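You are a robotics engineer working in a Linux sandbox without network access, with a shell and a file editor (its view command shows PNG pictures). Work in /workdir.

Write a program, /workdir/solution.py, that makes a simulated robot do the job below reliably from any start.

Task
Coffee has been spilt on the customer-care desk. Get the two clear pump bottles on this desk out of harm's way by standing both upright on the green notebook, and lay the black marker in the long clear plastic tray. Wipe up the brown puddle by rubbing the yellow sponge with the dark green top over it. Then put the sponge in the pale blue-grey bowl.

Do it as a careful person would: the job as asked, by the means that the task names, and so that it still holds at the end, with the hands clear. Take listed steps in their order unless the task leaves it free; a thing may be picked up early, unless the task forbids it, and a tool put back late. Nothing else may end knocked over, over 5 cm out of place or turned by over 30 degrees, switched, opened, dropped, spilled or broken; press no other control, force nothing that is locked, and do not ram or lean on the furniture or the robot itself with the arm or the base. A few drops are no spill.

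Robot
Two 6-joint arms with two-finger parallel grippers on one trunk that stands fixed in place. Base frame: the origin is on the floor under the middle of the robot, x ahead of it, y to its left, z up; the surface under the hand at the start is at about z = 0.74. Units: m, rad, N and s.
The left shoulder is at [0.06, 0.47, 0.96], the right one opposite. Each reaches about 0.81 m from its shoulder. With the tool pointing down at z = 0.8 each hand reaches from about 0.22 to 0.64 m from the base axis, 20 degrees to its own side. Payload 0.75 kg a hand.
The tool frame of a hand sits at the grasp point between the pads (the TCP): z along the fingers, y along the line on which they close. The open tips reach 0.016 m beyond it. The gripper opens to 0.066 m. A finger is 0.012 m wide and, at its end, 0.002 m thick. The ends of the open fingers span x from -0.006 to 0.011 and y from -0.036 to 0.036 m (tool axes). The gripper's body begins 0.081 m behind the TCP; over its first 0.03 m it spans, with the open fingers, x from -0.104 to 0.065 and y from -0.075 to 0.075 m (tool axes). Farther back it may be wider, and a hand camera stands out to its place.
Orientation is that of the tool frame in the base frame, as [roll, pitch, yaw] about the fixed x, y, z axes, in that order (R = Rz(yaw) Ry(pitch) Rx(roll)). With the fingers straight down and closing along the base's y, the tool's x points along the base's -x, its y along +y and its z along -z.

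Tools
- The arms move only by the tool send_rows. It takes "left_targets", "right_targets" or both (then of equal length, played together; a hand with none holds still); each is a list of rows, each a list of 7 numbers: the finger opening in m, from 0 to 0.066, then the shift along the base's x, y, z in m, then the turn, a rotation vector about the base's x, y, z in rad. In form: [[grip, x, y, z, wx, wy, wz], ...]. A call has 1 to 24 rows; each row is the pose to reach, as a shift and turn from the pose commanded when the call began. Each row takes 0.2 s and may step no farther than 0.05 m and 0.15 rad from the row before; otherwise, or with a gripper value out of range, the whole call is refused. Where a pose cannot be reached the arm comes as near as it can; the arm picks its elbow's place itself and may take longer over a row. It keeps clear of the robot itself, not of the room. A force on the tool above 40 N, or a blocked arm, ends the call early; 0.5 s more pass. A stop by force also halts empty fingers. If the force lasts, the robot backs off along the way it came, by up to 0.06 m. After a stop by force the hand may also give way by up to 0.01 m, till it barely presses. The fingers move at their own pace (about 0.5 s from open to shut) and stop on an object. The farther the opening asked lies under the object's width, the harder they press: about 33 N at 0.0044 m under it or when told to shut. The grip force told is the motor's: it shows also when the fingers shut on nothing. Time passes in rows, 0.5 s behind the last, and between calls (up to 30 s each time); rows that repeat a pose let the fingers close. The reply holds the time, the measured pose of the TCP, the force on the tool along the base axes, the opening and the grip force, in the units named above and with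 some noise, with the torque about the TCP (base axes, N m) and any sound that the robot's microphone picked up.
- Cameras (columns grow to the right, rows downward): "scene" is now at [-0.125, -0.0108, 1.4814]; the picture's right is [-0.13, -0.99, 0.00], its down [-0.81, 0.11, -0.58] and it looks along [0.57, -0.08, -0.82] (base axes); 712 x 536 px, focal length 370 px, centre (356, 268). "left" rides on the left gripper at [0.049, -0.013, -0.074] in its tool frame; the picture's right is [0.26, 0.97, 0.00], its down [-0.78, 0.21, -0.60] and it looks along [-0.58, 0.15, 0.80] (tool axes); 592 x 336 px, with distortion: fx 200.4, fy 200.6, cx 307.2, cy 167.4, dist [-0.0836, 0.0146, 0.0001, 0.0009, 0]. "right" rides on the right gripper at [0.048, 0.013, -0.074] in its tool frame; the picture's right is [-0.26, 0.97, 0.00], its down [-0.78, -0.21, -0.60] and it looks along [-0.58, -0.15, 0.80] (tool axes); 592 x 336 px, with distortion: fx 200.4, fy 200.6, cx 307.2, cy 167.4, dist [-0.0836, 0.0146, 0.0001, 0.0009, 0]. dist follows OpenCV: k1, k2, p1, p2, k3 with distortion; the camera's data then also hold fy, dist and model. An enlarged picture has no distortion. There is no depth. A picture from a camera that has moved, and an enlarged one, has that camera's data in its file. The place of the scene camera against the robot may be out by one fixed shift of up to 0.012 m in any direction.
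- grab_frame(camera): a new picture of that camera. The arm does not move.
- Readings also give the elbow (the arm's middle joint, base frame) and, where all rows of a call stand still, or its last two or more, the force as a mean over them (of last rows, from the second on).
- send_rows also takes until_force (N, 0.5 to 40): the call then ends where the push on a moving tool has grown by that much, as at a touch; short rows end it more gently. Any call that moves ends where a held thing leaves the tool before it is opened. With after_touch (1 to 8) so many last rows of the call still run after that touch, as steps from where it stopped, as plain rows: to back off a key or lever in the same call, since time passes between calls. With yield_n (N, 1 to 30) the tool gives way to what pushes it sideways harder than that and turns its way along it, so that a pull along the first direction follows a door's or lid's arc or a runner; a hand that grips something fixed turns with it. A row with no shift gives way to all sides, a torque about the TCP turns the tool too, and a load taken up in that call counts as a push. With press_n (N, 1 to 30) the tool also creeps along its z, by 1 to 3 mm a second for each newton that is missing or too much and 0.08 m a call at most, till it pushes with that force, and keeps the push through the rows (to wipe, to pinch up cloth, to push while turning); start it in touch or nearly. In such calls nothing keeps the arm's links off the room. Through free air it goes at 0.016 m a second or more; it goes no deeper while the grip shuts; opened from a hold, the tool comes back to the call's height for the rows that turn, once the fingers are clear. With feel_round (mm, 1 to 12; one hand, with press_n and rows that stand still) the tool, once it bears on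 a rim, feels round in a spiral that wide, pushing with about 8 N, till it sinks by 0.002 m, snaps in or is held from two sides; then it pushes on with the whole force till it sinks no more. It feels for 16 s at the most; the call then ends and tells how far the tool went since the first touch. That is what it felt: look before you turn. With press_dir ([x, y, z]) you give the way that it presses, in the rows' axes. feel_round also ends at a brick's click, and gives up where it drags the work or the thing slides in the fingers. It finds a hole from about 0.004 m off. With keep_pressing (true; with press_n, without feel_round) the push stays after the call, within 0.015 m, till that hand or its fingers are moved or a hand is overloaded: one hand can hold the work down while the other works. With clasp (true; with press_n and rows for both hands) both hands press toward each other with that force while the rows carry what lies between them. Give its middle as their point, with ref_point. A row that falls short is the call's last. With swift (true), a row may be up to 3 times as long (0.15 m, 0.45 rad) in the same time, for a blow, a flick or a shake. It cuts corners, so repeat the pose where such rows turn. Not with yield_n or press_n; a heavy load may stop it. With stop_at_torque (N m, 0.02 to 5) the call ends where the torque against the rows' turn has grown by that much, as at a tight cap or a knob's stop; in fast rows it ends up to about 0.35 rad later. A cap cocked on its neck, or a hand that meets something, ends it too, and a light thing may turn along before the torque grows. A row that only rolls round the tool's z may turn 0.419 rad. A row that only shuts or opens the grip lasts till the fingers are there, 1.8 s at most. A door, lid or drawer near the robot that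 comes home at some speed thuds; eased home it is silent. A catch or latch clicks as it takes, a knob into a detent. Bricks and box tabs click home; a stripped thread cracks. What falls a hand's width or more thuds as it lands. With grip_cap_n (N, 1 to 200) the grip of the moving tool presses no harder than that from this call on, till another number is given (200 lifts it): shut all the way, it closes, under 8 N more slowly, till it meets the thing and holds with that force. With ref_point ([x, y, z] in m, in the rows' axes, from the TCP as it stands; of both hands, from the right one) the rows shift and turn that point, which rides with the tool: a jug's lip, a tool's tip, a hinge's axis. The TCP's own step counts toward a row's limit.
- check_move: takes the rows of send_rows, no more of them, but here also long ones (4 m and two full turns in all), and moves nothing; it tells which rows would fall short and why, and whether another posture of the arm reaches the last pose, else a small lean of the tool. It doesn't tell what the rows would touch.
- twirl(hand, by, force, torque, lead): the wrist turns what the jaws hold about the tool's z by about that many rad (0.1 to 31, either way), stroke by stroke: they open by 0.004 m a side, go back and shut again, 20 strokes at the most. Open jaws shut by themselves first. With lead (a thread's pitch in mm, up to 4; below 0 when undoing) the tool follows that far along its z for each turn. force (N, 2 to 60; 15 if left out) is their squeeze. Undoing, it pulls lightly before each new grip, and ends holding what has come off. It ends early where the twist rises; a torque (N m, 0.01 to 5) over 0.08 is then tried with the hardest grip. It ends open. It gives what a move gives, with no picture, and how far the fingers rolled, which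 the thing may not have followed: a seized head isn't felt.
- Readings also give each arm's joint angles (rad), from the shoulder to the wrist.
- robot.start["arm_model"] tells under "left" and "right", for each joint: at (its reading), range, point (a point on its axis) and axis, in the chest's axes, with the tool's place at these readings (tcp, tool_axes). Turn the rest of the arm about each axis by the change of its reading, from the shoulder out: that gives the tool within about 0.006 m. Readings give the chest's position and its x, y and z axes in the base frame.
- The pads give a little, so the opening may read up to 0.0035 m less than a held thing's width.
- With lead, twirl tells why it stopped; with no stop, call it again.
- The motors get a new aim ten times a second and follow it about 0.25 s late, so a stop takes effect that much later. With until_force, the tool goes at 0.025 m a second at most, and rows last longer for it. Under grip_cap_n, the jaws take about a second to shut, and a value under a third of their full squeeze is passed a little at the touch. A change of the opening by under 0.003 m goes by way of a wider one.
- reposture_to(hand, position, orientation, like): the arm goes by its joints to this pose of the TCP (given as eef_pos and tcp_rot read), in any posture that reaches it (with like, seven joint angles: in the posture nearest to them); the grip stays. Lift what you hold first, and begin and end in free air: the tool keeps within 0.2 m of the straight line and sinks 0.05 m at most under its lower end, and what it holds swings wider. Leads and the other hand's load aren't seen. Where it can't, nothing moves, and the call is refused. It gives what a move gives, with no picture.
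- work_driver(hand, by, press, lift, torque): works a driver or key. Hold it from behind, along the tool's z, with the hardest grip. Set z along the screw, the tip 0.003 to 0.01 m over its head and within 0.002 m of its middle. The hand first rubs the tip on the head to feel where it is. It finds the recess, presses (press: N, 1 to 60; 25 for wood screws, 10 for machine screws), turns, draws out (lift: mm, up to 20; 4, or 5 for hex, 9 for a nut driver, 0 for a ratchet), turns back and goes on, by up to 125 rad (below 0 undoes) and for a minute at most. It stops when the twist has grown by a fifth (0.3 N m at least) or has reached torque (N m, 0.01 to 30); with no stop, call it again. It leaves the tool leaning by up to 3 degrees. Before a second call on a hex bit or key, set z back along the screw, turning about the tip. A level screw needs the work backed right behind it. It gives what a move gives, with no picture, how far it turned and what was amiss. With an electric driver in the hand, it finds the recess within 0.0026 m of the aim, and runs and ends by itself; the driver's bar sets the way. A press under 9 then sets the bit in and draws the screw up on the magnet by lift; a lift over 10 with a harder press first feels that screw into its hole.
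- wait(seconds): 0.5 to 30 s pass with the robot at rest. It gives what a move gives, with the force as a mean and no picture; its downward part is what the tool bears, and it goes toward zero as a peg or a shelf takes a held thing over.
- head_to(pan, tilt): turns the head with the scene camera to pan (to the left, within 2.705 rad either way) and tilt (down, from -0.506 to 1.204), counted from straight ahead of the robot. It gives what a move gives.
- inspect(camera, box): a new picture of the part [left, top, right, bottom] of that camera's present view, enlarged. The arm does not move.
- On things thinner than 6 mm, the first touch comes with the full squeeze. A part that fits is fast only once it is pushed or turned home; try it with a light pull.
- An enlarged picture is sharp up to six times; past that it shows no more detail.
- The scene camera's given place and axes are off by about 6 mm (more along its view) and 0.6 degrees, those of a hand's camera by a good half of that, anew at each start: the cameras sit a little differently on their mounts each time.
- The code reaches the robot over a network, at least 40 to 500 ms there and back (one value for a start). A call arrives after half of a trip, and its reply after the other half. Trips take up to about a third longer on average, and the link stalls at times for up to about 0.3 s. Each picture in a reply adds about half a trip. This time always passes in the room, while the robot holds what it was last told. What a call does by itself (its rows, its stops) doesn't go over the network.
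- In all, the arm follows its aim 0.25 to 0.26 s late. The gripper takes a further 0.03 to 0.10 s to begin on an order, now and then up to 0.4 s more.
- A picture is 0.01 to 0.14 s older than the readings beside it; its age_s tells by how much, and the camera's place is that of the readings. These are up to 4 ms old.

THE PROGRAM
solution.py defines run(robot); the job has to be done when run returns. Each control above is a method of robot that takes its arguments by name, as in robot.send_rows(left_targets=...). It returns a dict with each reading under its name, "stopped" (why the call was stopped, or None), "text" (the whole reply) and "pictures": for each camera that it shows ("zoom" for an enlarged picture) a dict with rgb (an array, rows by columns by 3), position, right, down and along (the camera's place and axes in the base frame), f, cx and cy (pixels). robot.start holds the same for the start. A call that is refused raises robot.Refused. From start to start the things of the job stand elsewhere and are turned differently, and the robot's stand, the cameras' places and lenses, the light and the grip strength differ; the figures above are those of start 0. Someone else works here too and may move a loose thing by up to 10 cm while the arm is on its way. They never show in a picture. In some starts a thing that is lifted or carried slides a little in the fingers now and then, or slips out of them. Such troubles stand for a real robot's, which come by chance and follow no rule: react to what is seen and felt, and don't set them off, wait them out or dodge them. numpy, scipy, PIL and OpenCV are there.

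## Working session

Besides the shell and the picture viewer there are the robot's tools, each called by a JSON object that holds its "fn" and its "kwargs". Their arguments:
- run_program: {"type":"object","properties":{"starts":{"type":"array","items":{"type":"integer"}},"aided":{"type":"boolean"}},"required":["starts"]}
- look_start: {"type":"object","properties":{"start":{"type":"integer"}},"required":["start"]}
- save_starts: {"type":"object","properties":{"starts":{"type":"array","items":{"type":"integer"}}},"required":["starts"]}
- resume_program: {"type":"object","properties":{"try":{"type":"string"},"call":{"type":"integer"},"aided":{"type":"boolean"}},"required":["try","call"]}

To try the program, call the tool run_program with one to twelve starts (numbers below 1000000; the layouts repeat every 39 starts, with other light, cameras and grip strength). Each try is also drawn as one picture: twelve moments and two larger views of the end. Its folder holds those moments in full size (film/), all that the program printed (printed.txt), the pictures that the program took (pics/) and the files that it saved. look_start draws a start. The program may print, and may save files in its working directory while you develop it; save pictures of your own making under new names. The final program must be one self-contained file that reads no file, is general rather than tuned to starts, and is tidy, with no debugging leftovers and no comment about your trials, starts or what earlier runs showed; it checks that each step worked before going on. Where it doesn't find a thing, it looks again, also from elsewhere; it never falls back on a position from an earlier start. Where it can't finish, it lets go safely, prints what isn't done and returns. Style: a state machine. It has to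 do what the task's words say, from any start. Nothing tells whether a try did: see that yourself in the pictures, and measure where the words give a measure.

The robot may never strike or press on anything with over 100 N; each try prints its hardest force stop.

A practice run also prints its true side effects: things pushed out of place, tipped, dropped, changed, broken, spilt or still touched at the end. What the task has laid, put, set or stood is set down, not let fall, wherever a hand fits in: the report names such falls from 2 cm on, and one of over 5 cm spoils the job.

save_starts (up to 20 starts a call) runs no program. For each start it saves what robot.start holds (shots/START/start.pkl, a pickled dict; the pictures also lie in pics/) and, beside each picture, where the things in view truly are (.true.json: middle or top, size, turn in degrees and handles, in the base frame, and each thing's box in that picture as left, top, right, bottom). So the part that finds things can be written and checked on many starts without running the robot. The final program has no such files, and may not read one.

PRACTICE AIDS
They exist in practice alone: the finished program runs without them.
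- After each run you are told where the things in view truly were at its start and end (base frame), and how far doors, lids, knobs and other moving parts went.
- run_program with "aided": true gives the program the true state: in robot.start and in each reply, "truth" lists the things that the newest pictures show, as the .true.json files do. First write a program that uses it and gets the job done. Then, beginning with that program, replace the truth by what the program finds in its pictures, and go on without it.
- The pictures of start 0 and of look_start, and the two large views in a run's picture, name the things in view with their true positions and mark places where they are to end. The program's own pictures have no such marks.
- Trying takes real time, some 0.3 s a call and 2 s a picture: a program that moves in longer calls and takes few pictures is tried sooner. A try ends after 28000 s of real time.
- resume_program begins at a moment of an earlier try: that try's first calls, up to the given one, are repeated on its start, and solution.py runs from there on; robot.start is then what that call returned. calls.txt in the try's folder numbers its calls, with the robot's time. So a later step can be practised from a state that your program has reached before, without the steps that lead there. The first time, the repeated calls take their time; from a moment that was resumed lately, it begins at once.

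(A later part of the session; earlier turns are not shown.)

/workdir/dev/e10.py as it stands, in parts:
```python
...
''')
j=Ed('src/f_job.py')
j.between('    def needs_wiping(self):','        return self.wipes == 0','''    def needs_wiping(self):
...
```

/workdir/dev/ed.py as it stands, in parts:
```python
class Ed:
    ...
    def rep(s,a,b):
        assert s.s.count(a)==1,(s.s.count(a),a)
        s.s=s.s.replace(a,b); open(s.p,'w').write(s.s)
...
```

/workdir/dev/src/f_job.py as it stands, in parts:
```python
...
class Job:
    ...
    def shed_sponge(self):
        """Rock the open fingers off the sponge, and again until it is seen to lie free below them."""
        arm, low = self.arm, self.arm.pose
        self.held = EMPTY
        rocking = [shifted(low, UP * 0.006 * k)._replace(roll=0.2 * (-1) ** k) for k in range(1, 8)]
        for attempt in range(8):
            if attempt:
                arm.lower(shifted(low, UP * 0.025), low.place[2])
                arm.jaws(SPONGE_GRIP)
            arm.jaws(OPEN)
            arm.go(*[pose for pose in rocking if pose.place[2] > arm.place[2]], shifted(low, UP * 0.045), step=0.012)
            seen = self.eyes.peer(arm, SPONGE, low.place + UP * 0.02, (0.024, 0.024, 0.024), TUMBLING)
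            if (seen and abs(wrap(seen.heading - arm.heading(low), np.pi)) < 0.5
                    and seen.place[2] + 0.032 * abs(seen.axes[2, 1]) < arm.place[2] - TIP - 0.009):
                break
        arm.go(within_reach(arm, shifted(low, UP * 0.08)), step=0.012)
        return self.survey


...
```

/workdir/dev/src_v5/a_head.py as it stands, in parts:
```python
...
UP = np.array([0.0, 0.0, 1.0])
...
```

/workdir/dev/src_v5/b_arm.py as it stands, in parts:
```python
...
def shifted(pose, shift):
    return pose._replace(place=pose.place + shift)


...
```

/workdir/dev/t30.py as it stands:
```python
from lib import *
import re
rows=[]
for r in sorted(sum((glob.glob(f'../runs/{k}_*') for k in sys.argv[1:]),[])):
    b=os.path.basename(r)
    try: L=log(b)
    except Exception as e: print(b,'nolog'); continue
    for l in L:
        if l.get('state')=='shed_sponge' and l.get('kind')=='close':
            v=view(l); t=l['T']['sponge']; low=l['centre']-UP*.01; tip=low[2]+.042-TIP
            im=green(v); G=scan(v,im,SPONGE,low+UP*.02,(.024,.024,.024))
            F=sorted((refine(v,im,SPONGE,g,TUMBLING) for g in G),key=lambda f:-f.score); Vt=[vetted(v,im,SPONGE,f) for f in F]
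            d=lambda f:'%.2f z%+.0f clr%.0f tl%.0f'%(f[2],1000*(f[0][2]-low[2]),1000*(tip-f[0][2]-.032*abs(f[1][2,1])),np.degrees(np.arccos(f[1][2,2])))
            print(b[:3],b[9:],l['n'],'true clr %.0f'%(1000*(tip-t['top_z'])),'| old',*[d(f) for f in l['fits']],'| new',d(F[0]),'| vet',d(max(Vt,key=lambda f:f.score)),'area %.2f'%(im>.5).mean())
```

{"fn": "run_program", "kwargs": {"starts": [24,31,16,33,38,4,14,17,11,34], "aided": true}}

```text
start 24: the program ran to its end; ended at 367 s after 182 calls; force stops 0; side effects: none; picture: runs/034_start24/film.png
truly, at the start (base frame, m): front sanitizer bottle middle [0.552, 0.028, 0.835], turned 41.0 degrees; notebook middle [0.327, 0.18, 0.746], turned 62.0 degrees; back sanitizer bottle middle [0.572, -0.152, 0.831], turned -164.0 degrees; marker middle [0.48, -0.233, 0.749], turned -180.0 degrees; acrylic pen tray top [0.402, -0.33, 0.743], turned 180.0 degrees; sponge middle [0.262, -0.004, 0.756]; plastic bowl middle [0.34, -0.16, 0.768], turned 180.0 degrees; back sanitizer bottle pump middle [0.568, -0.154, 0.942], slid to -0.0 (shut 0.0, open 0.013); front sanitizer bottle pump middle [0.552, 0.024, 0.95], slid to -0.0 (shut 0.0, open 0.013); acrylic pen tray middle [0.402, -0.33, 0.764], turned 180.0 degrees; marker cap middle [0.479, -0.281, 0.75], turned -180.0 degrees; control key middle [0.591, -0.334, 0.754], slid to 0.0 (shut 0.0, open 0.003); shift key middle [0.609, -0.324, 0.755], slid to 0.0 (shut 0.0, open 0.003); function key middle [0.611, -0.348, 0.754], slid to 0.0 (shut 0.0, open 0.003); caps key middle [0.616, -0.306, 0.756], slid to 0.0 (shut 0.0, open 0.003); tab key middle [0.625, -0.289, 0.757], slid to 0.0 (shut 0.0, open 0.003)
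truly, at the end (base frame, m): front sanitizer bottle middle [0.299, 0.216, 0.848], turned 33.0 degrees; notebook middle [0.327, 0.18, 0.746], turned 62.0 degrees; back sanitizer bottle middle [0.347, 0.15, 0.844], turned -131.0 degrees; marker middle [0.407, -0.329, 0.753], turned 96.0 degrees; acrylic pen tray top [0.403, -0.329, 0.743], turned -179.0 degrees; sponge middle [0.349, -0.167, 0.763]; plastic bowl middle [0.34, -0.16, 0.768], turned 180.0 degrees; front sanitizer bottle pump middle [0.299, 0.212, 0.963], slid to -0.0 (shut 0.0, open 0.013); marker cap middle [0.36, -0.333, 0.754], turned 96.0 degrees; acrylic pen tray middle [0.403, -0.329, 0.764], turned -179.0 degrees; back sanitizer bottle pump middle [0.345, 0.147, 0.955], slid to -0.0 (shut 0.0, open 0.013); ticket card middle [0.57, 0.42, 0.74], turned -87.0 degrees; mug middle [0.59, 0.73, 0.787], turned 20.0 degrees
truly, parts that move: back sanitizer bottle pump slides from 0 (shut) to 13 (open) mm: -0 at the start, -0 to -0 on the way, -0 at the end; front sanitizer bottle pump slides from 0 (shut) to 13 (open) mm: -0 at the start, -0 to -0 on the way, -0 at the end; control key slides from 0 (shut) to 3 (open) mm: 0 at the start, 0 to 0 on the way, 0 at the end; shift key slides from 0 (shut) to 3 (open) mm: 0 at the start, 0 to 0 on the way, 0 at the end; function key slides from 0 (shut) to 3 (open) mm: 0 at the start, 0 to 0 on the way, 0 at the end; caps key slides from 0 (shut) to 3 (open) mm: 0 at the start, 0 to 0 on the way, 0 at the end; tab key slides from 0 (shut) to 3 (open) mm: 0 at the start, 0 to 0 on the way, 0 at the end; alt key slides from 0 (shut) to 3 (open) mm: 0 at the start, 0 to 0 on the way, 0 at the end
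The job is done.

start 31: the program ran to its end; ended at 349 s after 177 calls; force stops 0; side effects: none; picture: runs/034_start31/film.png
truly, at the start (base frame, m): front sanitizer bottle middle [0.532, 0.01, 0.835], turned 81.0 degrees; notebook middle [0.386, 0.201, 0.746], turned 160.0 degrees; back sanitizer bottle middle [0.558, -0.143, 0.831], turned 124.0 degrees; marker middle [0.48, -0.283, 0.749], turned -180.0 degrees; acrylic pen tray top [0.402, -0.38, 0.743], turned 180.0 degrees; sponge middle [0.282, 0.005, 0.756]; plastic bowl middle [0.335, -0.197, 0.768], turned 154.0 degrees; back sanitizer bottle pump middle [0.555, -0.14, 0.942], slid to -0.0 (shut 0.0, open 0.013); front sanitizer bottle pump middle [0.534, 0.006, 0.95], slid to -0.0 (shut 0.0, open 0.013); acrylic pen tray middle [0.402, -0.38, 0.764], turned 180.0 degrees; marker cap middle [0.479, -0.331, 0.75], turned -180.0 degrees; control key middle [0.591, -0.384, 0.754], slid to 0.0 (shut 0.0, open 0.003); extension card middle [0.56, 0.21, 0.74], turned -94.0 degrees; caps key middle [0.616, -0.356, 0.756], slid to 0.0 (shut 0.0, open 0.003); tick key middle [0.632, -0.32, 0.758], slid to 0.0 (shut 0.0, open 0.003); tab key middle [0.625, -0.339, 0.757], slid to 0.0 (shut 0.0, open 0.003)
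truly, at the end (base frame, m): front sanitizer bottle middle [0.403, 0.249, 0.848], turned 92.0 degrees; notebook middle [0.386, 0.201, 0.746], turned 160.0 degrees; back sanitizer bottle middle [0.367, 0.148, 0.844], turned 154.0 degrees; marker middle [0.405, -0.377, 0.753], turned 99.0 degrees; acrylic pen tray top [0.403, -0.378, 0.743], turned -179.0 degrees; sponge middle [0.33, -0.201, 0.761]; plastic bowl middle [0.328, -0.202, 0.768], turned 152.0 degrees; front sanitizer bottle pump middle [0.406, 0.246, 0.963], slid to -0.0 (shut 0.0, open 0.013); marker cap middle [0.358, -0.384, 0.754], turned 99.0 degrees; acrylic pen tray middle [0.403, -0.378, 0.764], turned -179.0 degrees; back sanitizer bottle pump middle [0.363, 0.149, 0.955], slid to -0.0 (shut 0.0, open 0.013); mug middle [0.59, 0.68, 0.787], turned 20.0 degrees; ticket card middle [0.57, 0.37, 0.74], turned -87.0 degrees; control key middle [0.591, -0.384, 0.754], slid to 0.0 (shut 0.0, open 0.003)
truly, parts that move: back sanitizer bottle pump slides from 0 (shut) to 13 (open) mm: -0 at the start, -0 to -0 on the way, -0 at the end; front sanitizer bottle pump slides from 0 (shut) to 13 (open) mm: -0 at the start, -0 to -0 on the way, -0 at the end; control key slides from 0 (shut) to 3 (open) mm: 0 at the start, 0 to 0 on the way, 0 at the end; caps key slides from 0 (shut) to 3 (open) mm: 0 at the start, 0 to 0 on the way, 0 at the end; tick key slides from 0 (shut) to 3 (open) mm: 0 at the start, 0 to 0 on the way, 0 at the end; tab key slides from 0 (shut) to 3 (open) mm: 0 at the start, 0 to 0 on the way, 0 at the end; shift key slides from 0 (shut) to 3 (open) mm: 0 at the start, 0 to 0 on the way, 0 at the end; escape key slides from 0 (shut) to 3 (open) mm: 0 at the start, 0 to 0 on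 the way, 0 at the end
The job is done.

start 16: the program ran to its end; ended at 365 s after 193 calls; force stops 0; side effects: none; picture: runs/034_start16/film.png
truly, at the start (base frame, m): front sanitizer bottle middle [0.487, -0.079, 0.835], turned -8.0 degrees; notebook middle [0.356, 0.12, 0.746], turned -10.0 degrees; back sanitizer bottle middle [0.662, -0.107, 0.831], turned 33.0 degrees; marker middle [0.43, -0.333, 0.749], turned -180.0 degrees; acrylic pen tray top [0.352, -0.43, 0.743], turned 180.0 degrees; sponge middle [0.261, -0.081, 0.756]; plastic bowl middle [0.274, -0.264, 0.768], turned 83.0 degrees; front sanitizer bottle pump middle [0.484, -0.082, 0.95], slid to -0.0 (shut 0.0, open 0.013); marker cap middle [0.429, -0.38, 0.75], turned -180.0 degrees; acrylic pen tray middle [0.352, -0.43, 0.764], turned 180.0 degrees; extension card middle [0.51, 0.16, 0.74], turned -94.0 degrees; back sanitizer bottle pump middle [0.665, -0.105, 0.942], slid to -0.0 (shut 0.0, open 0.013); tick key middle [0.582, -0.37, 0.758], slid to 0.0 (shut 0.0, open 0.003); tab key middle [0.575, -0.389, 0.757], slid to 0.0 (shut 0.0, open 0.003); escape key middle [0.594, -0.352, 0.759], slid to 0.0 (shut 0.0, open 0.003); caps key middle [0.566, -0.406, 0.756], slid to 0.0 (shut 0.0, open 0.003)
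truly, at the end (base frame, m): front sanitizer bottle middle [0.383, 0.166, 0.848], turned 11.0 degrees; notebook middle [0.356, 0.12, 0.746], turned -10.0 degrees; back sanitizer bottle middle [0.334, 0.078, 0.844], turned 66.0 degrees; marker middle [0.356, -0.432, 0.753], turned 95.0 degrees; acrylic pen tray top [0.351, -0.432, 0.743], turned -178.0 degrees; sponge middle [0.272, -0.267, 0.761]; plastic bowl middle [0.272, -0.266, 0.768], turned 80.0 degrees; acrylic pen tray middle [0.351, -0.432, 0.764], turned -178.0 degrees; marker cap middle [0.309, -0.435, 0.754], turned 95.0 degrees; mug middle [0.54, 0.63, 0.787], turned 20.0 degrees; front sanitizer bottle pump middle [0.38, 0.163, 0.963], slid to -0.0 (shut 0.0, open 0.013); control key middle [0.541, -0.434, 0.754], slid to 0.0 (shut 0.0, open 0.003); function key middle [0.561, -0.448, 0.754], slid to 0.0 (shut 0.0, open 0.003); shift key middle [0.559, -0.424, 0.755], slid to 0.0 (shut 0.0, open 0.003); alt key middle [0.58, -0.461, 0.754], slid to 0.0 (shut 0.0, open 0.003); caps key middle [0.566, -0.406, 0.756], slid to 0.0 (shut 0.0, open 0.003)
truly, parts that move: front sanitizer bottle pump slides from 0 (shut) to 13 (open) mm: -0 at the start, -0 to -0 on the way, -0 at the end; back sanitizer bottle pump slides from 0 (shut) to 13 (open) mm: -0 at the start, -0 to -0 on the way, -0 at the end; tick key slides from 0 (shut) to 3 (open) mm: 0 at the start, 0 to 0 on the way, 0 at the end; tab key slides from 0 (shut) to 3 (open) mm: 0 at the start, 0 to 0 on the way, 0 at the end; escape key slides from 0 (shut) to 3 (open) mm: 0 at the start, 0 to 0 on the way, 0 at the end; caps key slides from 0 (shut) to 3 (open) mm: 0 at the start, 0 to 0 on the way, 0 at the end; shift key slides from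 0 (shut) to 3 (open) mm: 0 at the start, 0 to 0 on the way, 0 at the end; letter z key slides from 0 (shut) to 3 (open) mm: 0 at the start, 0 to 0 on the way, 0 at the end
The job is done.

start 33: the program ran to its end; ended at 366 s after 175 calls; force stops 0; side effects: none; picture: runs/034_start33/film.png
truly, at the start (base frame, m): front sanitizer bottle middle [0.448, 0.023, 0.835], turned 127.0 degrees; notebook middle [0.348, 0.199, 0.746], turned 5.0 degrees; back sanitizer bottle middle [0.53, -0.097, 0.831], turned -93.0 degrees; marker middle [0.43, -0.283, 0.749], turned -180.0 degrees; acrylic pen tray top [0.352, -0.38, 0.743], turned 180.0 degrees; sponge middle [0.311, 0.011, 0.756]; plastic bowl middle [0.285, -0.229, 0.768], turned -38.0 degrees; front sanitizer bottle pump middle [0.452, 0.022, 0.95], slid to -0.0 (shut 0.0, open 0.013); back sanitizer bottle pump middle [0.53, -0.101, 0.942], slid to -0.0 (shut 0.0, open 0.013); marker cap middle [0.429, -0.33, 0.75], turned -180.0 degrees; acrylic pen tray middle [0.352, -0.38, 0.764], turned 180.0 degrees; tick key middle [0.582, -0.32, 0.758], slid to 0.0 (shut 0.0, open 0.003); escape key middle [0.594, -0.302, 0.759], slid to 0.0 (shut 0.0, open 0.003); tab key middle [0.575, -0.339, 0.757], slid to 0.0 (shut 0.0, open 0.003); caps key middle [0.566, -0.356, 0.756], slid to 0.0 (shut 0.0, open 0.003); control key middle [0.541, -0.384, 0.754], slid to 0.0 (shut 0.0, open 0.003)
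truly, at the end (base frame, m): front sanitizer bottle middle [0.342, 0.243, 0.848], turned 137.0 degrees; notebook middle [0.348, 0.199, 0.746], turned 5.0 degrees; back sanitizer bottle middle [0.371, 0.146, 0.844], turned -65.0 degrees; marker middle [0.366, -0.382, 0.753], turned 89.0 degrees; acrylic pen tray top [0.353, -0.38, 0.743], turned 180.0 degrees; sponge middle [0.283, -0.226, 0.76]; plastic bowl middle [0.283, -0.226, 0.768], turned -39.0 degrees; front sanitizer bottle pump middle [0.346, 0.243, 0.963], slid to -0.0 (shut 0.0, open 0.013); acrylic pen tray middle [0.353, -0.38, 0.764], turned 180.0 degrees; marker cap middle [0.318, -0.38, 0.754], turned 89.0 degrees; mug middle [0.54, 0.68, 0.787], turned 20.0 degrees; back sanitizer bottle pump middle [0.373, 0.143, 0.955], slid to -0.0 (shut 0.0, open 0.013); control key middle [0.541, -0.384, 0.754], slid to 0.0 (shut 0.0, open 0.003); function key middle [0.561, -0.398, 0.754], slid to 0.0 (shut 0.0, open 0.003); ticket card middle [0.52, 0.37, 0.74], turned -87.0 degrees; shift key middle [0.559, -0.374, 0.755], slid to 0.0 (shut 0.0, open 0.003)
truly, parts that move: front sanitizer bottle pump slides from 0 (shut) to 13 (open) mm: -0 at the start, -0 to -0 on the way, -0 at the end; back sanitizer bottle pump slides from 0 (shut) to 13 (open) mm: -0 at the start, -0 to -0 on the way, -0 at the end; tick key slides from 0 (shut) to 3 (open) mm: 0 at the start, 0 to 0 on the way, 0 at the end; escape key slides from 0 (shut) to 3 (open) mm: 0 at the start, 0 to 0 on the way, 0 at the end; tab key slides from 0 (shut) to 3 (open) mm: 0 at the start, 0 to 0 on the way, 0 at the end; caps key slides from 0 (shut) to 3 (open) mm: 0 at the start, 0 to 0 on the way, 0 at the end; control key slides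 from 0 (shut) to 3 (open) mm: 0 at the start, 0 to 0 on the way, 0 at the end; function key slides from 0 (shut) to 3 (open) mm: 0 at the start, 0 to 0 on the way, 0 at the end
The job is done.

start 38: the program ran to its end; ended at 378 s after 194 calls; force stops 0; side effects: none; picture: runs/034_start38/film.png
truly, at the start (base frame, m): front sanitizer bottle middle [0.558, 0.029, 0.835], turned -161.0 degrees; notebook middle [0.358, 0.216, 0.746], turned 124.0 degrees; back sanitizer bottle middle [0.553, -0.088, 0.831], turned -101.0 degrees; marker middle [0.48, -0.283, 0.749], turned -180.0 degrees; acrylic pen tray top [0.403, -0.38, 0.743], turned -180.0 degrees; sponge middle [0.282, -0.055, 0.756]; plastic bowl middle [0.34, -0.21, 0.768], turned -180.0 degrees; marker cap middle [0.479, -0.33, 0.75], turned -180.0 degrees; acrylic pen tray middle [0.403, -0.38, 0.764], turned -180.0 degrees; control key middle [0.591, -0.384, 0.754], slid to 0.0 (shut 0.0, open 0.003); shift key middle [0.61, -0.374, 0.755], slid to 0.0 (shut 0.0, open 0.003); caps key middle [0.616, -0.356, 0.756], slid to 0.0 (shut 0.0, open 0.003); function key middle [0.611, -0.398, 0.754], slid to 0.0 (shut 0.0, open 0.003); back sanitizer bottle pump middle [0.553, -0.092, 0.942], slid to -0.0 (shut 0.0, open 0.013); tab key middle [0.625, -0.338, 0.757], slid to 0.0 (shut 0.0, open 0.003); tick key middle [0.632, -0.32, 0.758], slid to 0.0 (shut 0.0, open 0.003)
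truly, at the end (base frame, m): front sanitizer bottle middle [0.392, 0.255, 0.848], turned -153.0 degrees; notebook middle [0.358, 0.216, 0.746], turned 124.0 degrees; back sanitizer bottle middle [0.322, 0.14, 0.844], turned -106.0 degrees; marker middle [0.414, -0.382, 0.753], turned 97.0 degrees; acrylic pen tray top [0.404, -0.382, 0.743], turned -178.0 degrees; sponge middle [0.343, -0.212, 0.761]; plastic bowl middle [0.342, -0.211, 0.768], turned 178.0 degrees; front sanitizer bottle pump middle [0.394, 0.259, 0.963], slid to -0.0 (shut 0.0, open 0.013); marker cap middle [0.367, -0.387, 0.754], turned 97.0 degrees; acrylic pen tray middle [0.404, -0.382, 0.764], turned -178.0 degrees; back sanitizer bottle pump middle [0.321, 0.136, 0.955], slid to -0.0 (shut 0.0, open 0.013); mug middle [0.59, 0.68, 0.787], turned 20.0 degrees; control key middle [0.591, -0.384, 0.754], slid to 0.0 (shut 0.0, open 0.003); ticket card middle [0.57, 0.37, 0.74], turned -87.0 degrees; function key middle [0.611, -0.398, 0.754], slid to 0.0 (shut 0.0, open 0.003)
truly, parts that move: control key slides from 0 (shut) to 3 (open) mm: 0 at the start, 0 to 0 on the way, 0 at the end; shift key slides from 0 (shut) to 3 (open) mm: 0 at the start, 0 to 0 on the way, 0 at the end; caps key slides from 0 (shut) to 3 (open) mm: 0 at the start, 0 to 0 on the way, 0 at the end; function key slides from 0 (shut) to 3 (open) mm: 0 at the start, 0 to 0 on the way, 0 at the end; back sanitizer bottle pump slides from 0 (shut) to 13 (open) mm: -0 at the start, -0 to -0 on the way, -0 at the end; tab key slides from 0 (shut) to 3 (open) mm: 0 at the start, 0 to 0 on the way, 0 at the end; tick key slides from 0 (shut) to 3 (open) mm: 0 at the start, 0 to 0 on the way, 0 at the end; front sanitizer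 bottle pump slides from 0 (shut) to 13 (open) mm: -0 at the start, -0 to -0 on the way, -0 at the end
The job is done.

start 4: the program ran to its end; ended at 357 s after 190 calls; force stops 0; side effects: none; picture: runs/034_start4/film.png
truly, at the start (base frame, m): front sanitizer bottle middle [0.514, 0.063, 0.835], turned 128.0 degrees; notebook middle [0.395, 0.268, 0.746], turned -162.0 degrees; back sanitizer bottle middle [0.61, 0.04, 0.831], turned 180.0 degrees; marker middle [0.48, -0.233, 0.749], turned -180.0 degrees; acrylic pen tray top [0.402, -0.33, 0.743], turned 180.0 degrees; sponge middle [0.327, 0.054, 0.756]; plastic bowl middle [0.332, -0.171, 0.768], turned -73.0 degrees; front sanitizer bottle pump middle [0.518, 0.062, 0.95], slid to -0.0 (shut 0.0, open 0.013); back sanitizer bottle pump middle [0.606, 0.039, 0.942], slid to -0.0 (shut 0.0, open 0.013); extension card middle [0.56, 0.26, 0.74], turned -94.0 degrees; acrylic pen tray middle [0.402, -0.33, 0.764], turned 180.0 degrees; marker cap middle [0.479, -0.281, 0.75], turned -180.0 degrees
truly, at the end (base frame, m): front sanitizer bottle middle [0.39, 0.214, 0.848], turned 132.0 degrees; notebook middle [0.395, 0.268, 0.746], turned -162.0 degrees; back sanitizer bottle middle [0.391, 0.322, 0.844], turned -175.0 degrees; marker middle [0.416, -0.34, 0.753], turned 80.0 degrees; acrylic pen tray top [0.403, -0.337, 0.743], turned 176.0 degrees; sponge middle [0.322, -0.186, 0.76]; plastic bowl middle [0.322, -0.186, 0.768], turned -64.0 degrees; back sanitizer bottle pump middle [0.387, 0.321, 0.955], slid to -0.0 (shut 0.0, open 0.013); front sanitizer bottle pump middle [0.394, 0.214, 0.963], slid to -0.0 (shut 0.0, open 0.013); marker cap middle [0.37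, -0.331, 0.754], turned 80.0 degrees; acrylic pen tray middle [0.403, -0.337, 0.764], turned 176.0 degrees; ticket card middle [0.57, 0.42, 0.74], turned -87.0 degrees; mug middle [0.59, 0.73, 0.787], turned 20.0 degrees
truly, parts that move: front sanitizer bottle pump slides from 0 (shut) to 13 (open) mm: -0 at the start, -0 to -0 on the way, -0 at the end; back sanitizer bottle pump slides from 0 (shut) to 13 (open) mm: -0 at the start, -0 to -0 on the way, -0 at the end; escape key slides from 0 (shut) to 3 (open) mm: 0 at the start, 0 to 0 on the way, 0 at the end; tick key slides from 0 (shut) to 3 (open) mm: 0 at the start, 0 to 0 on the way, 0 at the end; one key slides from 0 (shut) to 3 (open) mm: 0 at the start, 0 to 0 on the way, 0 at the end; tab key slides from 0 (shut) to 3 (open) mm: 0 at the start, 0 to 0 on the way, 0 at the end; function one key slides from 0 (shut) to 3 (open) mm: 0 at the start, 0 to 0 on the way, 0 at the end; control key slides from 0 (shut) to 3 (open) mm: 0 at the start, 0 to 0 on the way, 0 at the end
The job is done.

start 14: the program ran to its end; ended at 364 s after 181 calls; force stops 0; side effects: none; picture: runs/034_start14/film.png
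truly, at the start (base frame, m): front sanitizer bottle middle [0.522, 0.119, 0.835], turned -175.0 degrees; notebook middle [0.31, 0.293, 0.746], turned 84.0 degrees; back sanitizer bottle middle [0.625, 0.074, 0.831], turned -32.0 degrees; marker middle [0.48, -0.183, 0.749], turned -180.0 degrees; acrylic pen tray top [0.402, -0.28, 0.743], turned 180.0 degrees; sponge middle [0.258, 0.06, 0.756]; plastic bowl middle [0.336, -0.114, 0.768], turned -79.0 degrees; front sanitizer bottle pump middle [0.525, 0.122, 0.95], slid to -0.0 (shut 0.0, open 0.013); back sanitizer bottle pump middle [0.629, 0.072, 0.942], slid to -0.0 (shut 0.0, open 0.013); extension card middle [0.56, 0.31, 0.74], turned -94.0 degrees; acrylic pen tray middle [0.402, -0.28, 0.764], turned 180.0 degrees; marker cap middle [0.479, -0.231, 0.75], turned -180.0 degrees; ticket card middle [0.57, 0.47, 0.74], turned -87.0 degrees; control key middle [0.591, -0.284, 0.754], slid to 0.0 (shut 0.0, open 0.003); tick key middle [0.632, -0.22, 0.758], slid to 0.0 (shut 0.0, open 0.003); tab key middle [0.625, -0.239, 0.757], slid to 0.0 (shut 0.0, open 0.003)
truly, at the end (base frame, m): front sanitizer bottle middle [0.36, 0.289, 0.848], turned -167.0 degrees; notebook middle [0.31, 0.293, 0.746], turned 84.0 degrees; back sanitizer bottle middle [0.264, 0.287, 0.844], turned -38.0 degrees; marker middle [0.415, -0.286, 0.753], turned 91.0 degrees; acrylic pen tray top [0.402, -0.285, 0.743], turned -179.0 degrees; sponge middle [0.337, -0.106, 0.761]; plastic bowl middle [0.336, -0.108, 0.768], turned -76.0 degrees; front sanitizer bottle pump middle [0.363, 0.292, 0.963], slid to -0.0 (shut 0.0, open 0.013); back sanitizer bottle pump middle [0.267, 0.284, 0.955], slid to -0.0 (shut 0.0, open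 0.013); marker cap middle [0.368, -0.286, 0.754], turned 91.0 degrees; acrylic pen tray middle [0.402, -0.285, 0.764], turned -179.0 degrees; ticket card middle [0.57, 0.47, 0.74], turned -87.0 degrees
truly, parts that move: front sanitizer bottle pump slides from 0 (shut) to 13 (open) mm: -0 at the start, -0 to -0 on the way, -0 at the end; back sanitizer bottle pump slides from 0 (shut) to 13 (open) mm: -0 at the start, -0 to -0 on the way, -0 at the end; control key slides from 0 (shut) to 3 (open) mm: 0 at the start, 0 to 0 on the way, 0 at the end; tick key slides from 0 (shut) to 3 (open) mm: 0 at the start, 0 to 0 on the way, 0 at the end; tab key slides from 0 (shut) to 3 (open) mm: 0 at the start, 0 to 0 on the way, 0 at the end; caps key slides from 0 (shut) to 3 (open) mm: 0 at the start, 0 to 0 on the way, 0 at the end; escape key slides from 0 (shut) to 3 (open) mm: 0 at the start, 0 to 0 on the way, 0 at the end; one key slides from 0 (shut) to 3 (open) mm: 0 at the start, 0 to 0 on the way, 0 at the end
The job is done.

start 17: the program ran to its end; ended at 367 s after 187 calls; force stops 0; side effects: none; picture: runs/034_start17/film.png
truly, at the start (base frame, m): front sanitizer bottle middle [0.571, -0.044, 0.835], turned 30.0 degrees; notebook middle [0.366, 0.177, 0.746], turned 33.0 degrees; back sanitizer bottle middle [0.606, -0.139, 0.831], turned 76.0 degrees; marker middle [0.53, -0.333, 0.749], turned -180.0 degrees; acrylic pen tray top [0.452, -0.43, 0.743], turned 180.0 degrees; sponge middle [0.333, -0.121, 0.756]; plastic bowl middle [0.39, -0.26, 0.768], turned 180.0 degrees; back sanitizer bottle pump middle [0.607, -0.135, 0.942], slid to -0.0 (shut 0.0, open 0.013); front sanitizer bottle pump middle [0.57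, -0.048, 0.95], slid to -0.0 (shut 0.0, open 0.013); mug middle [0.64, 0.63, 0.787], turned 20.0 degrees; acrylic pen tray middle [0.452, -0.43, 0.764], turned 180.0 degrees; marker cap middle [0.529, -0.381, 0.75], turned -180.0 degrees; coaching phone speaker key middle [0.691, 0.731, 0.78], slid to 0.0 (shut 0.0, open 0.002); coaching phone mute key middle [0.709, 0.731, 0.801], slid to 0.0 (shut 0.0, open 0.002); coaching phone hold key middle [0.727, 0.731, 0.823], slid to 0.0 (shut 0.0, open 0.002); coaching phone hash key middle [0.691, 0.765, 0.78], slid to 0.0 (shut 0.0, open 0.002)
truly, at the end (base frame, m): front sanitizer bottle middle [0.35, 0.233, 0.848], turned 36.0 degrees; notebook middle [0.366, 0.177, 0.746], turned 33.0 degrees; back sanitizer bottle middle [0.374, 0.145, 0.844], turned 107.0 degrees; marker middle [0.46, -0.438, 0.753], turned 89.0 degrees; acrylic pen tray top [0.453, -0.435, 0.743], turned 179.0 degrees; sponge middle [0.392, -0.261, 0.76]; plastic bowl middle [0.392, -0.262, 0.768], turned 180.0 degrees; front sanitizer bottle pump middle [0.349, 0.229, 0.963], slid to -0.0 (shut 0.0, open 0.013); marker cap middle [0.413, -0.436, 0.754], turned 89.0 degrees; acrylic pen tray middle [0.453, -0.435, 0.764], turned 179.0 degrees; back sanitizer bottle pump middle [0.373, 0.149, 0.955], slid to -0.0 (shut 0.0, open 0.013); mug middle [0.64, 0.63, 0.787], turned 20.0 degrees
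truly, parts that move: back sanitizer bottle pump slides from 0 (shut) to 13 (open) mm: -0 at the start, -0 to -0 on the way, -0 at the end; front sanitizer bottle pump slides from 0 (shut) to 13 (open) mm: -0 at the start, -0 to -0 on the way, -0 at the end; coaching phone speaker key slides from 0 (shut) to 2 (open) mm: 0 at the start, 0 to 0 on the way, 0 at the end; coaching phone mute key slides from 0 (shut) to 2 (open) mm: 0 at the start, 0 to 0 on the way, 0 at the end; coaching phone hold key slides from 0 (shut) to 2 (open) mm: 0 at the start, 0 to 0 on the way, 0 at the end; coaching phone hash key slides from 0 (shut) to 2 (open) mm: 0 at the start, 0 to 0 on the way, 0 at the end; control key slides from 0 (shut) to 3 (open) mm: 0 at the start, 0 to 0 on the way, 0 at the end; caps key slides from 0 (shut) to 3 (open) mm: 0 at the start, 0 to 0 on the way, 0 at the end
The job is done.

start 11: the program ran to its end; ended at 337 s after 181 calls; force stops 0; side effects: none; picture: runs/034_start11/film.png
truly, at the start (base frame, m): front sanitizer bottle middle [0.446, -0.038, 0.835], turned -4.0 degrees; notebook middle [0.334, 0.164, 0.746], turned 63.0 degrees; back sanitizer bottle middle [0.581, -0.137, 0.831], turned 45.0 degrees; marker middle [0.43, -0.333, 0.749], turned -180.0 degrees; acrylic pen tray top [0.352, -0.43, 0.743], turned 180.0 degrees; sponge middle [0.265, -0.082, 0.756]; plastic bowl middle [0.275, -0.269, 0.768], turned 99.0 degrees; front sanitizer bottle pump middle [0.443, -0.041, 0.95], slid to -0.0 (shut 0.0, open 0.013); back sanitizer bottle pump middle [0.584, -0.134, 0.942], slid to -0.0 (shut 0.0, open 0.013); marker cap middle [0.429, -0.38, 0.75], turned -180.0 degrees; acrylic pen tray middle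 [0.352, -0.43, 0.764], turned 180.0 degrees; control key middle [0.541, -0.434, 0.754], slid to 0.0 (shut 0.0, open 0.003); shift key middle [0.559, -0.424, 0.755], slid to 0.0 (shut 0.0, open 0.003); caps key middle [0.566, -0.406, 0.756], slid to 0.0 (shut 0.0, open 0.003); tab key middle [0.575, -0.389, 0.757], slid to 0.0 (shut 0.0, open 0.003); tick key middle [0.582, -0.37, 0.758], slid to 0.0 (shut 0.0, open 0.003)
truly, at the end (base frame, m): front sanitizer bottle middle [0.312, 0.204, 0.848], turned 1.0 degrees; notebook middle [0.334, 0.164, 0.746], turned 63.0 degrees; back sanitizer bottle middle [0.375, 0.142, 0.844], turned 76.0 degrees; marker middle [0.357, -0.433, 0.753], turned 91.0 degrees; acrylic pen tray top [0.352, -0.433, 0.743], turned -179.0 degrees; sponge middle [0.273, -0.268, 0.76]; plastic bowl middle [0.273, -0.268, 0.768], turned 100.0 degrees; acrylic pen tray middle [0.352, -0.433, 0.764], turned -179.0 degrees; marker cap middle [0.309, -0.434, 0.754], turned 91.0 degrees; front sanitizer bottle pump middle [0.309, 0.201, 0.963], slid to -0.0 (shut 0.0, open 0.013); mug middle [0.54, 0.63, 0.787], turned 20.0 degrees; back sanitizer bottle pump middle [0.376, 0.146, 0.955], slid to -0.0 (shut 0.0, open 0.013); control key middle [0.541, -0.434, 0.754], slid to 0.0 (shut 0.0, open 0.003); function key middle [0.561, -0.448, 0.754], slid to 0.0 (shut 0.0, open 0.003); shift key middle [0.559, -0.424, 0.755], slid to 0.0 (shut 0.0, open 0.003); alt key middle [0.58, -0.461, 0.754], slid to 0.0 (shut 0.0, open 0.003)
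truly, parts that move: front sanitizer bottle pump slides from 0 (shut) to 13 (open) mm: -0 at the start, -0 to -0 on the way, -0 at the end; back sanitizer bottle pump slides from 0 (shut) to 13 (open) mm: -0 at the start, -0 to -0 on the way, -0 at the end; control key slides from 0 (shut) to 3 (open) mm: 0 at the start, 0 to 0 on the way, 0 at the end; shift key slides from 0 (shut) to 3 (open) mm: 0 at the start, 0 to 0 on the way, 0 at the end; caps key slides from 0 (shut) to 3 (open) mm: 0 at the start, 0 to 0 on the way, 0 at the end; tab key slides from 0 (shut) to 3 (open) mm: 0 at the start, 0 to 0 on the way, 0 at the end; tick key slides from 0 (shut) to 3 (open) mm: 0 at the start, 0 to 0 on the way, 0 at the end; function key slides from 0 (shut) to 3 (open) mm: 0 at the start, 0 to 0 on the way, 0 at the end
The job is done.

start 34: the program ran to its end; ended at 369 s after 196 calls; force stops 0; side effects: none; picture: runs/034_start34/film.png
truly, at the start (base frame, m): front sanitizer bottle middle [0.534, 0.122, 0.835], turned 17.0 degrees; notebook middle [0.35, 0.298, 0.746], turned -82.0 degrees; back sanitizer bottle middle [0.638, 0.092, 0.831], turned 32.0 degrees; marker middle [0.48, -0.183, 0.749], turned -180.0 degrees; acrylic pen tray top [0.403, -0.28, 0.743], turned -180.0 degrees; sponge middle [0.3, 0.068, 0.756]; plastic bowl middle [0.341, -0.125, 0.768], turned -63.0 degrees; front sanitizer bottle pump middle [0.532, 0.118, 0.95], slid to -0.0 (shut 0.0, open 0.013); extension card middle [0.56, 0.31, 0.74], turned -94.0 degrees; back sanitizer bottle pump middle [0.641, 0.094, 0.942], slid to -0.0 (shut 0.0, open 0.013); ticket card middle [0.57, 0.47, 0.74], turned -87.0 degrees; acrylic pen tray middle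 [0.403, -0.28, 0.764], turned -180.0 degrees; pencil middle [0.68, 0.459, 0.743], turned -180.0 degrees; marker cap middle [0.479, -0.23, 0.75], turned -180.0 degrees; pencil middle [0.715, 0.455, 0.743], turned 178.0 degrees; pencil middle [0.751, 0.451, 0.743], turned 175.0 degrees
truly, at the end (base frame, m): front sanitizer bottle middle [0.386, 0.314, 0.848], turned 29.0 degrees; notebook middle [0.35, 0.298, 0.746], turned -82.0 degrees; back sanitizer bottle middle [0.292, 0.281, 0.844], turned 26.0 degrees; marker middle [0.409, -0.284, 0.753], turned 90.0 degrees; acrylic pen tray top [0.403, -0.282, 0.743], turned 179.0 degrees; sponge middle [0.331, -0.126, 0.763]; plastic bowl middle [0.325, -0.121, 0.768], turned -58.0 degrees; front sanitizer bottle pump middle [0.384, 0.31, 0.963], slid to -0.0 (shut 0.0, open 0.013); back sanitizer bottle pump middle [0.295, 0.283, 0.955], slid to -0.0 (shut 0.0, open 0.013); marker cap middle [0.361, -0.283, 0.754], turned 90.0 degrees; acrylic pen tray middle [0.403, -0.282, 0.764], turned 179.0 degrees; ticket card middle [0.57, 0.47, 0.74], turned -87.0 degrees
truly, parts that move: front sanitizer bottle pump slides from 0 (shut) to 13 (open) mm: -0 at the start, -0 to -0 on the way, -0 at the end; back sanitizer bottle pump slides from 0 (shut) to 13 (open) mm: -0 at the start, -0 to -0 on the way, -0 at the end; escape key slides from 0 (shut) to 3 (open) mm: 0 at the start, 0 to 0 on the way, 0 at the end; tick key slides from 0 (shut) to 3 (open) mm: 0 at the start, 0 to 0 on the way, 0 at the end; one key slides from 0 (shut) to 3 (open) mm: 0 at the start, 0 to 0 on the way, 0 at the end; function one key slides from 0 (shut) to 3 (open) mm: 0 at the start, 0 to 0 on the way, 0 at the end; tab key slides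 from 0 (shut) to 3 (open) mm: 0 at the start, 0 to 0 on the way, 0 at the end; function two key slides from 0 (shut) to 3 (open) mm: 0 at the start, 0 to 0 on the way, 0 at the end
The job is done.
```

```bash
cd /workdir/dev; python t30.py 034 | cut -c1-60; for r in ../runs/034_*; do echo -n "$(basename $r): "; grep -E 'STATE (wipe|recover|fetch)|stains|unswept' $r/out.txt | sed -E 's/^[0-9]+ +//; s/ t=.*//; s/STATE //; s/[0-9]+:zoom //' | tr '\n' ';'; echo; done; ls ../runs/034_start34 ../runs/034_start34/film
```

```text
034 11 176 true clr 23 | old 0.96 z+1 clr25 tl1 | new 0.96 z
034 14 176 true clr 27 | old 0.61 z-7 clr32 tl3 | new 0.61 z
034 16 171 true clr 2 | old 0.94 z+10 clr6 tl20 | new 0.94 z
034 16 188 true clr 24 | old 0.95 z-0 clr26 tl0 | new 0.95 z
034 17 182 true clr 27 | old 0.82 z-4 clr30 tl1 | new 0.82 z
034 24 177 true clr 22 | old 0.87 z-4 clr28 tl5 | new 0.87 z
034 31 172 true clr 25 | old 0.96 z-1 clr25 tl4 | new 0.96 z
034 33 170 true clr 27 | old 0.89 z-4 clr30 tl1 | new 0.89 z
034 34 176 true clr -24 | old 0.59 z+12 clr9 tl14 | new 0.59
034 34 190 true clr 20 | old 0.54 z-2 clr27 tl4 | new 0.54 z
034 38 189 true clr 25 | old 0.96 z-2 clr27 tl2 | new 0.96 z
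034 4 185 true clr 22 | old 0.56 z-2 clr26 tl4 | new 0.56 z-
034_start11: fetch_bottle;fetch_bottle;fetch_marker;fetch_sponge;wipe;unswept 0 1076;stains 0;stains 0;
034_start14: fetch_bottle;fetch_bottle;fetch_marker;fetch_sponge;wipe;unswept 0 1050;stains 0;stains 0;
034_start16: fetch_bottle;fetch_bottle;fetch_marker;fetch_sponge;wipe;unswept 0 1132;stains 0;stains 0;
034_start17: fetch_bottle;fetch_bottle;fetch_marker;fetch_sponge;wipe;unswept 0 1111;stains 0;stains 0;
034_start24: fetch_bottle;fetch_bottle;fetch_marker;fetch_sponge;wipe;unswept 0 1076;stains 0;stains 0;
034_start31: fetch_bottle;fetch_bottle;fetch_marker;fetch_sponge;wipe;unswept 0 1091;stains 0;stains 0;
034_start33: fetch_bottle;fetch_bottle;fetch_marker;fetch_sponge;wipe;unswept 0 1042;stains 0;stains 0;
034_start34: fetch_bottle;fetch_bottle;fetch_marker;fetch_sponge;wipe;unswept 0 1071;stains 0;stains 0;
034_start38: fetch_bottle;fetch_bottle;fetch_marker;fetch_sponge;wipe;unswept 0 1061;stains 0;stains 0;
034_start4: fetch_bottle;fetch_bottle;fetch_marker;fetch_sponge;wipe;unswept 0 1114;stains 0;stains 0;
../runs/034_start34:
calls.txt
film
film.png
log.pkl
mov.pkl
out.txt
pics
printed.txt
solution.py

../runs/034_start34/film:
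00_0s.png
01_13s.png
02_53s.png
03_77s.png
04_101s.png
05_124s.png
06_149s.png
07_176s.png
08_210s.png
09_268s.png
10_322s.png
11_369s.png
```

View /workdir/runs/034_start34/film.png

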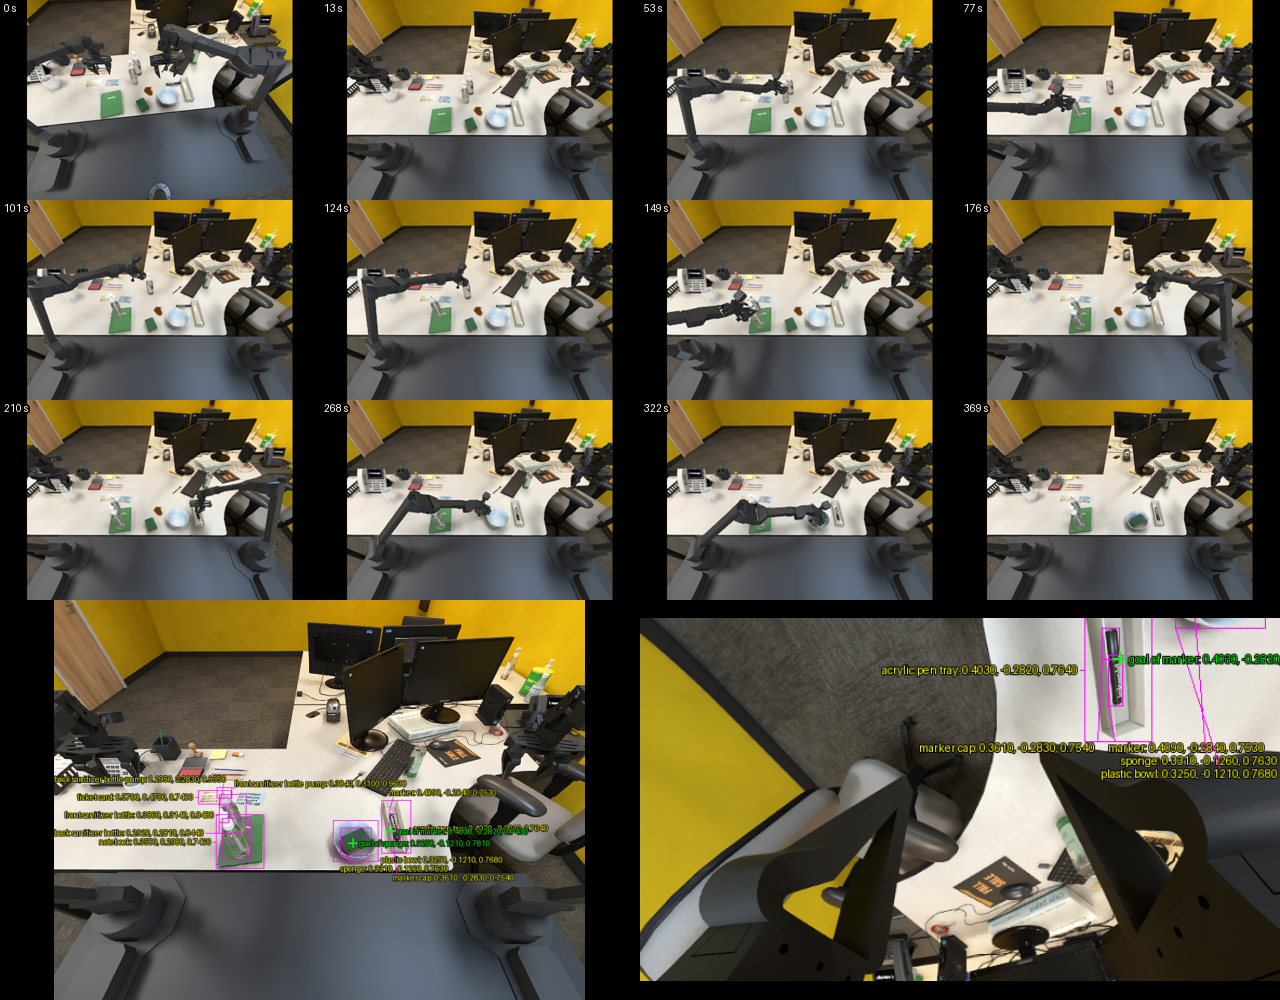

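```bash
cd /workdir/dev && python - <<'E'
from ed import Ed
e=Ed('src/f_job.py')
e.rep('''        for attempt in range(8):
            if attempt:''','''        above = shifted(low, 0.045 * arm.axes[:, 2] / arm.axes[2, 2])
        for attempt in range(8):
            if attempt:''')
e.rep("arm.place[2]], shifted(low, UP * 0.045), step=0.012)","arm.place[2]], above, step=0.012)")
e.rep("shifted(low, UP * 0.08)), step=0.012)","shifted(above, UP * 0.035)), step=0.012)")
E
sed -i 's/UP\*.01; tip=low\[2\]+.042/UP*.02; tip=low[2]+.045/' t30.py
cat > sm.sh <<'E'
for r in /workdir/runs/$1_*; do echo -n "$(basename $r): "; grep -E 'STATE (wipe|recover|fetch)|stains|unswept|MOVED|SETBACK|thud|sag 0.0[1-9]' $r/out.txt | sed -E 's/ t=.*//; s/STATE //; s/[0-9]+:zoom //; s/fetch_//; s/ +/ /g; s/sanitizer //; s/^[0-9]+ (stains|unswept|bottle|marker|sponge|wipe|sag)/\1/' | tr '\n' ';'; echo; done
E
sh build.sh; python fake.py 3 | tail -2
```

```text
The job is done.
ok 225 moves 578 s
```

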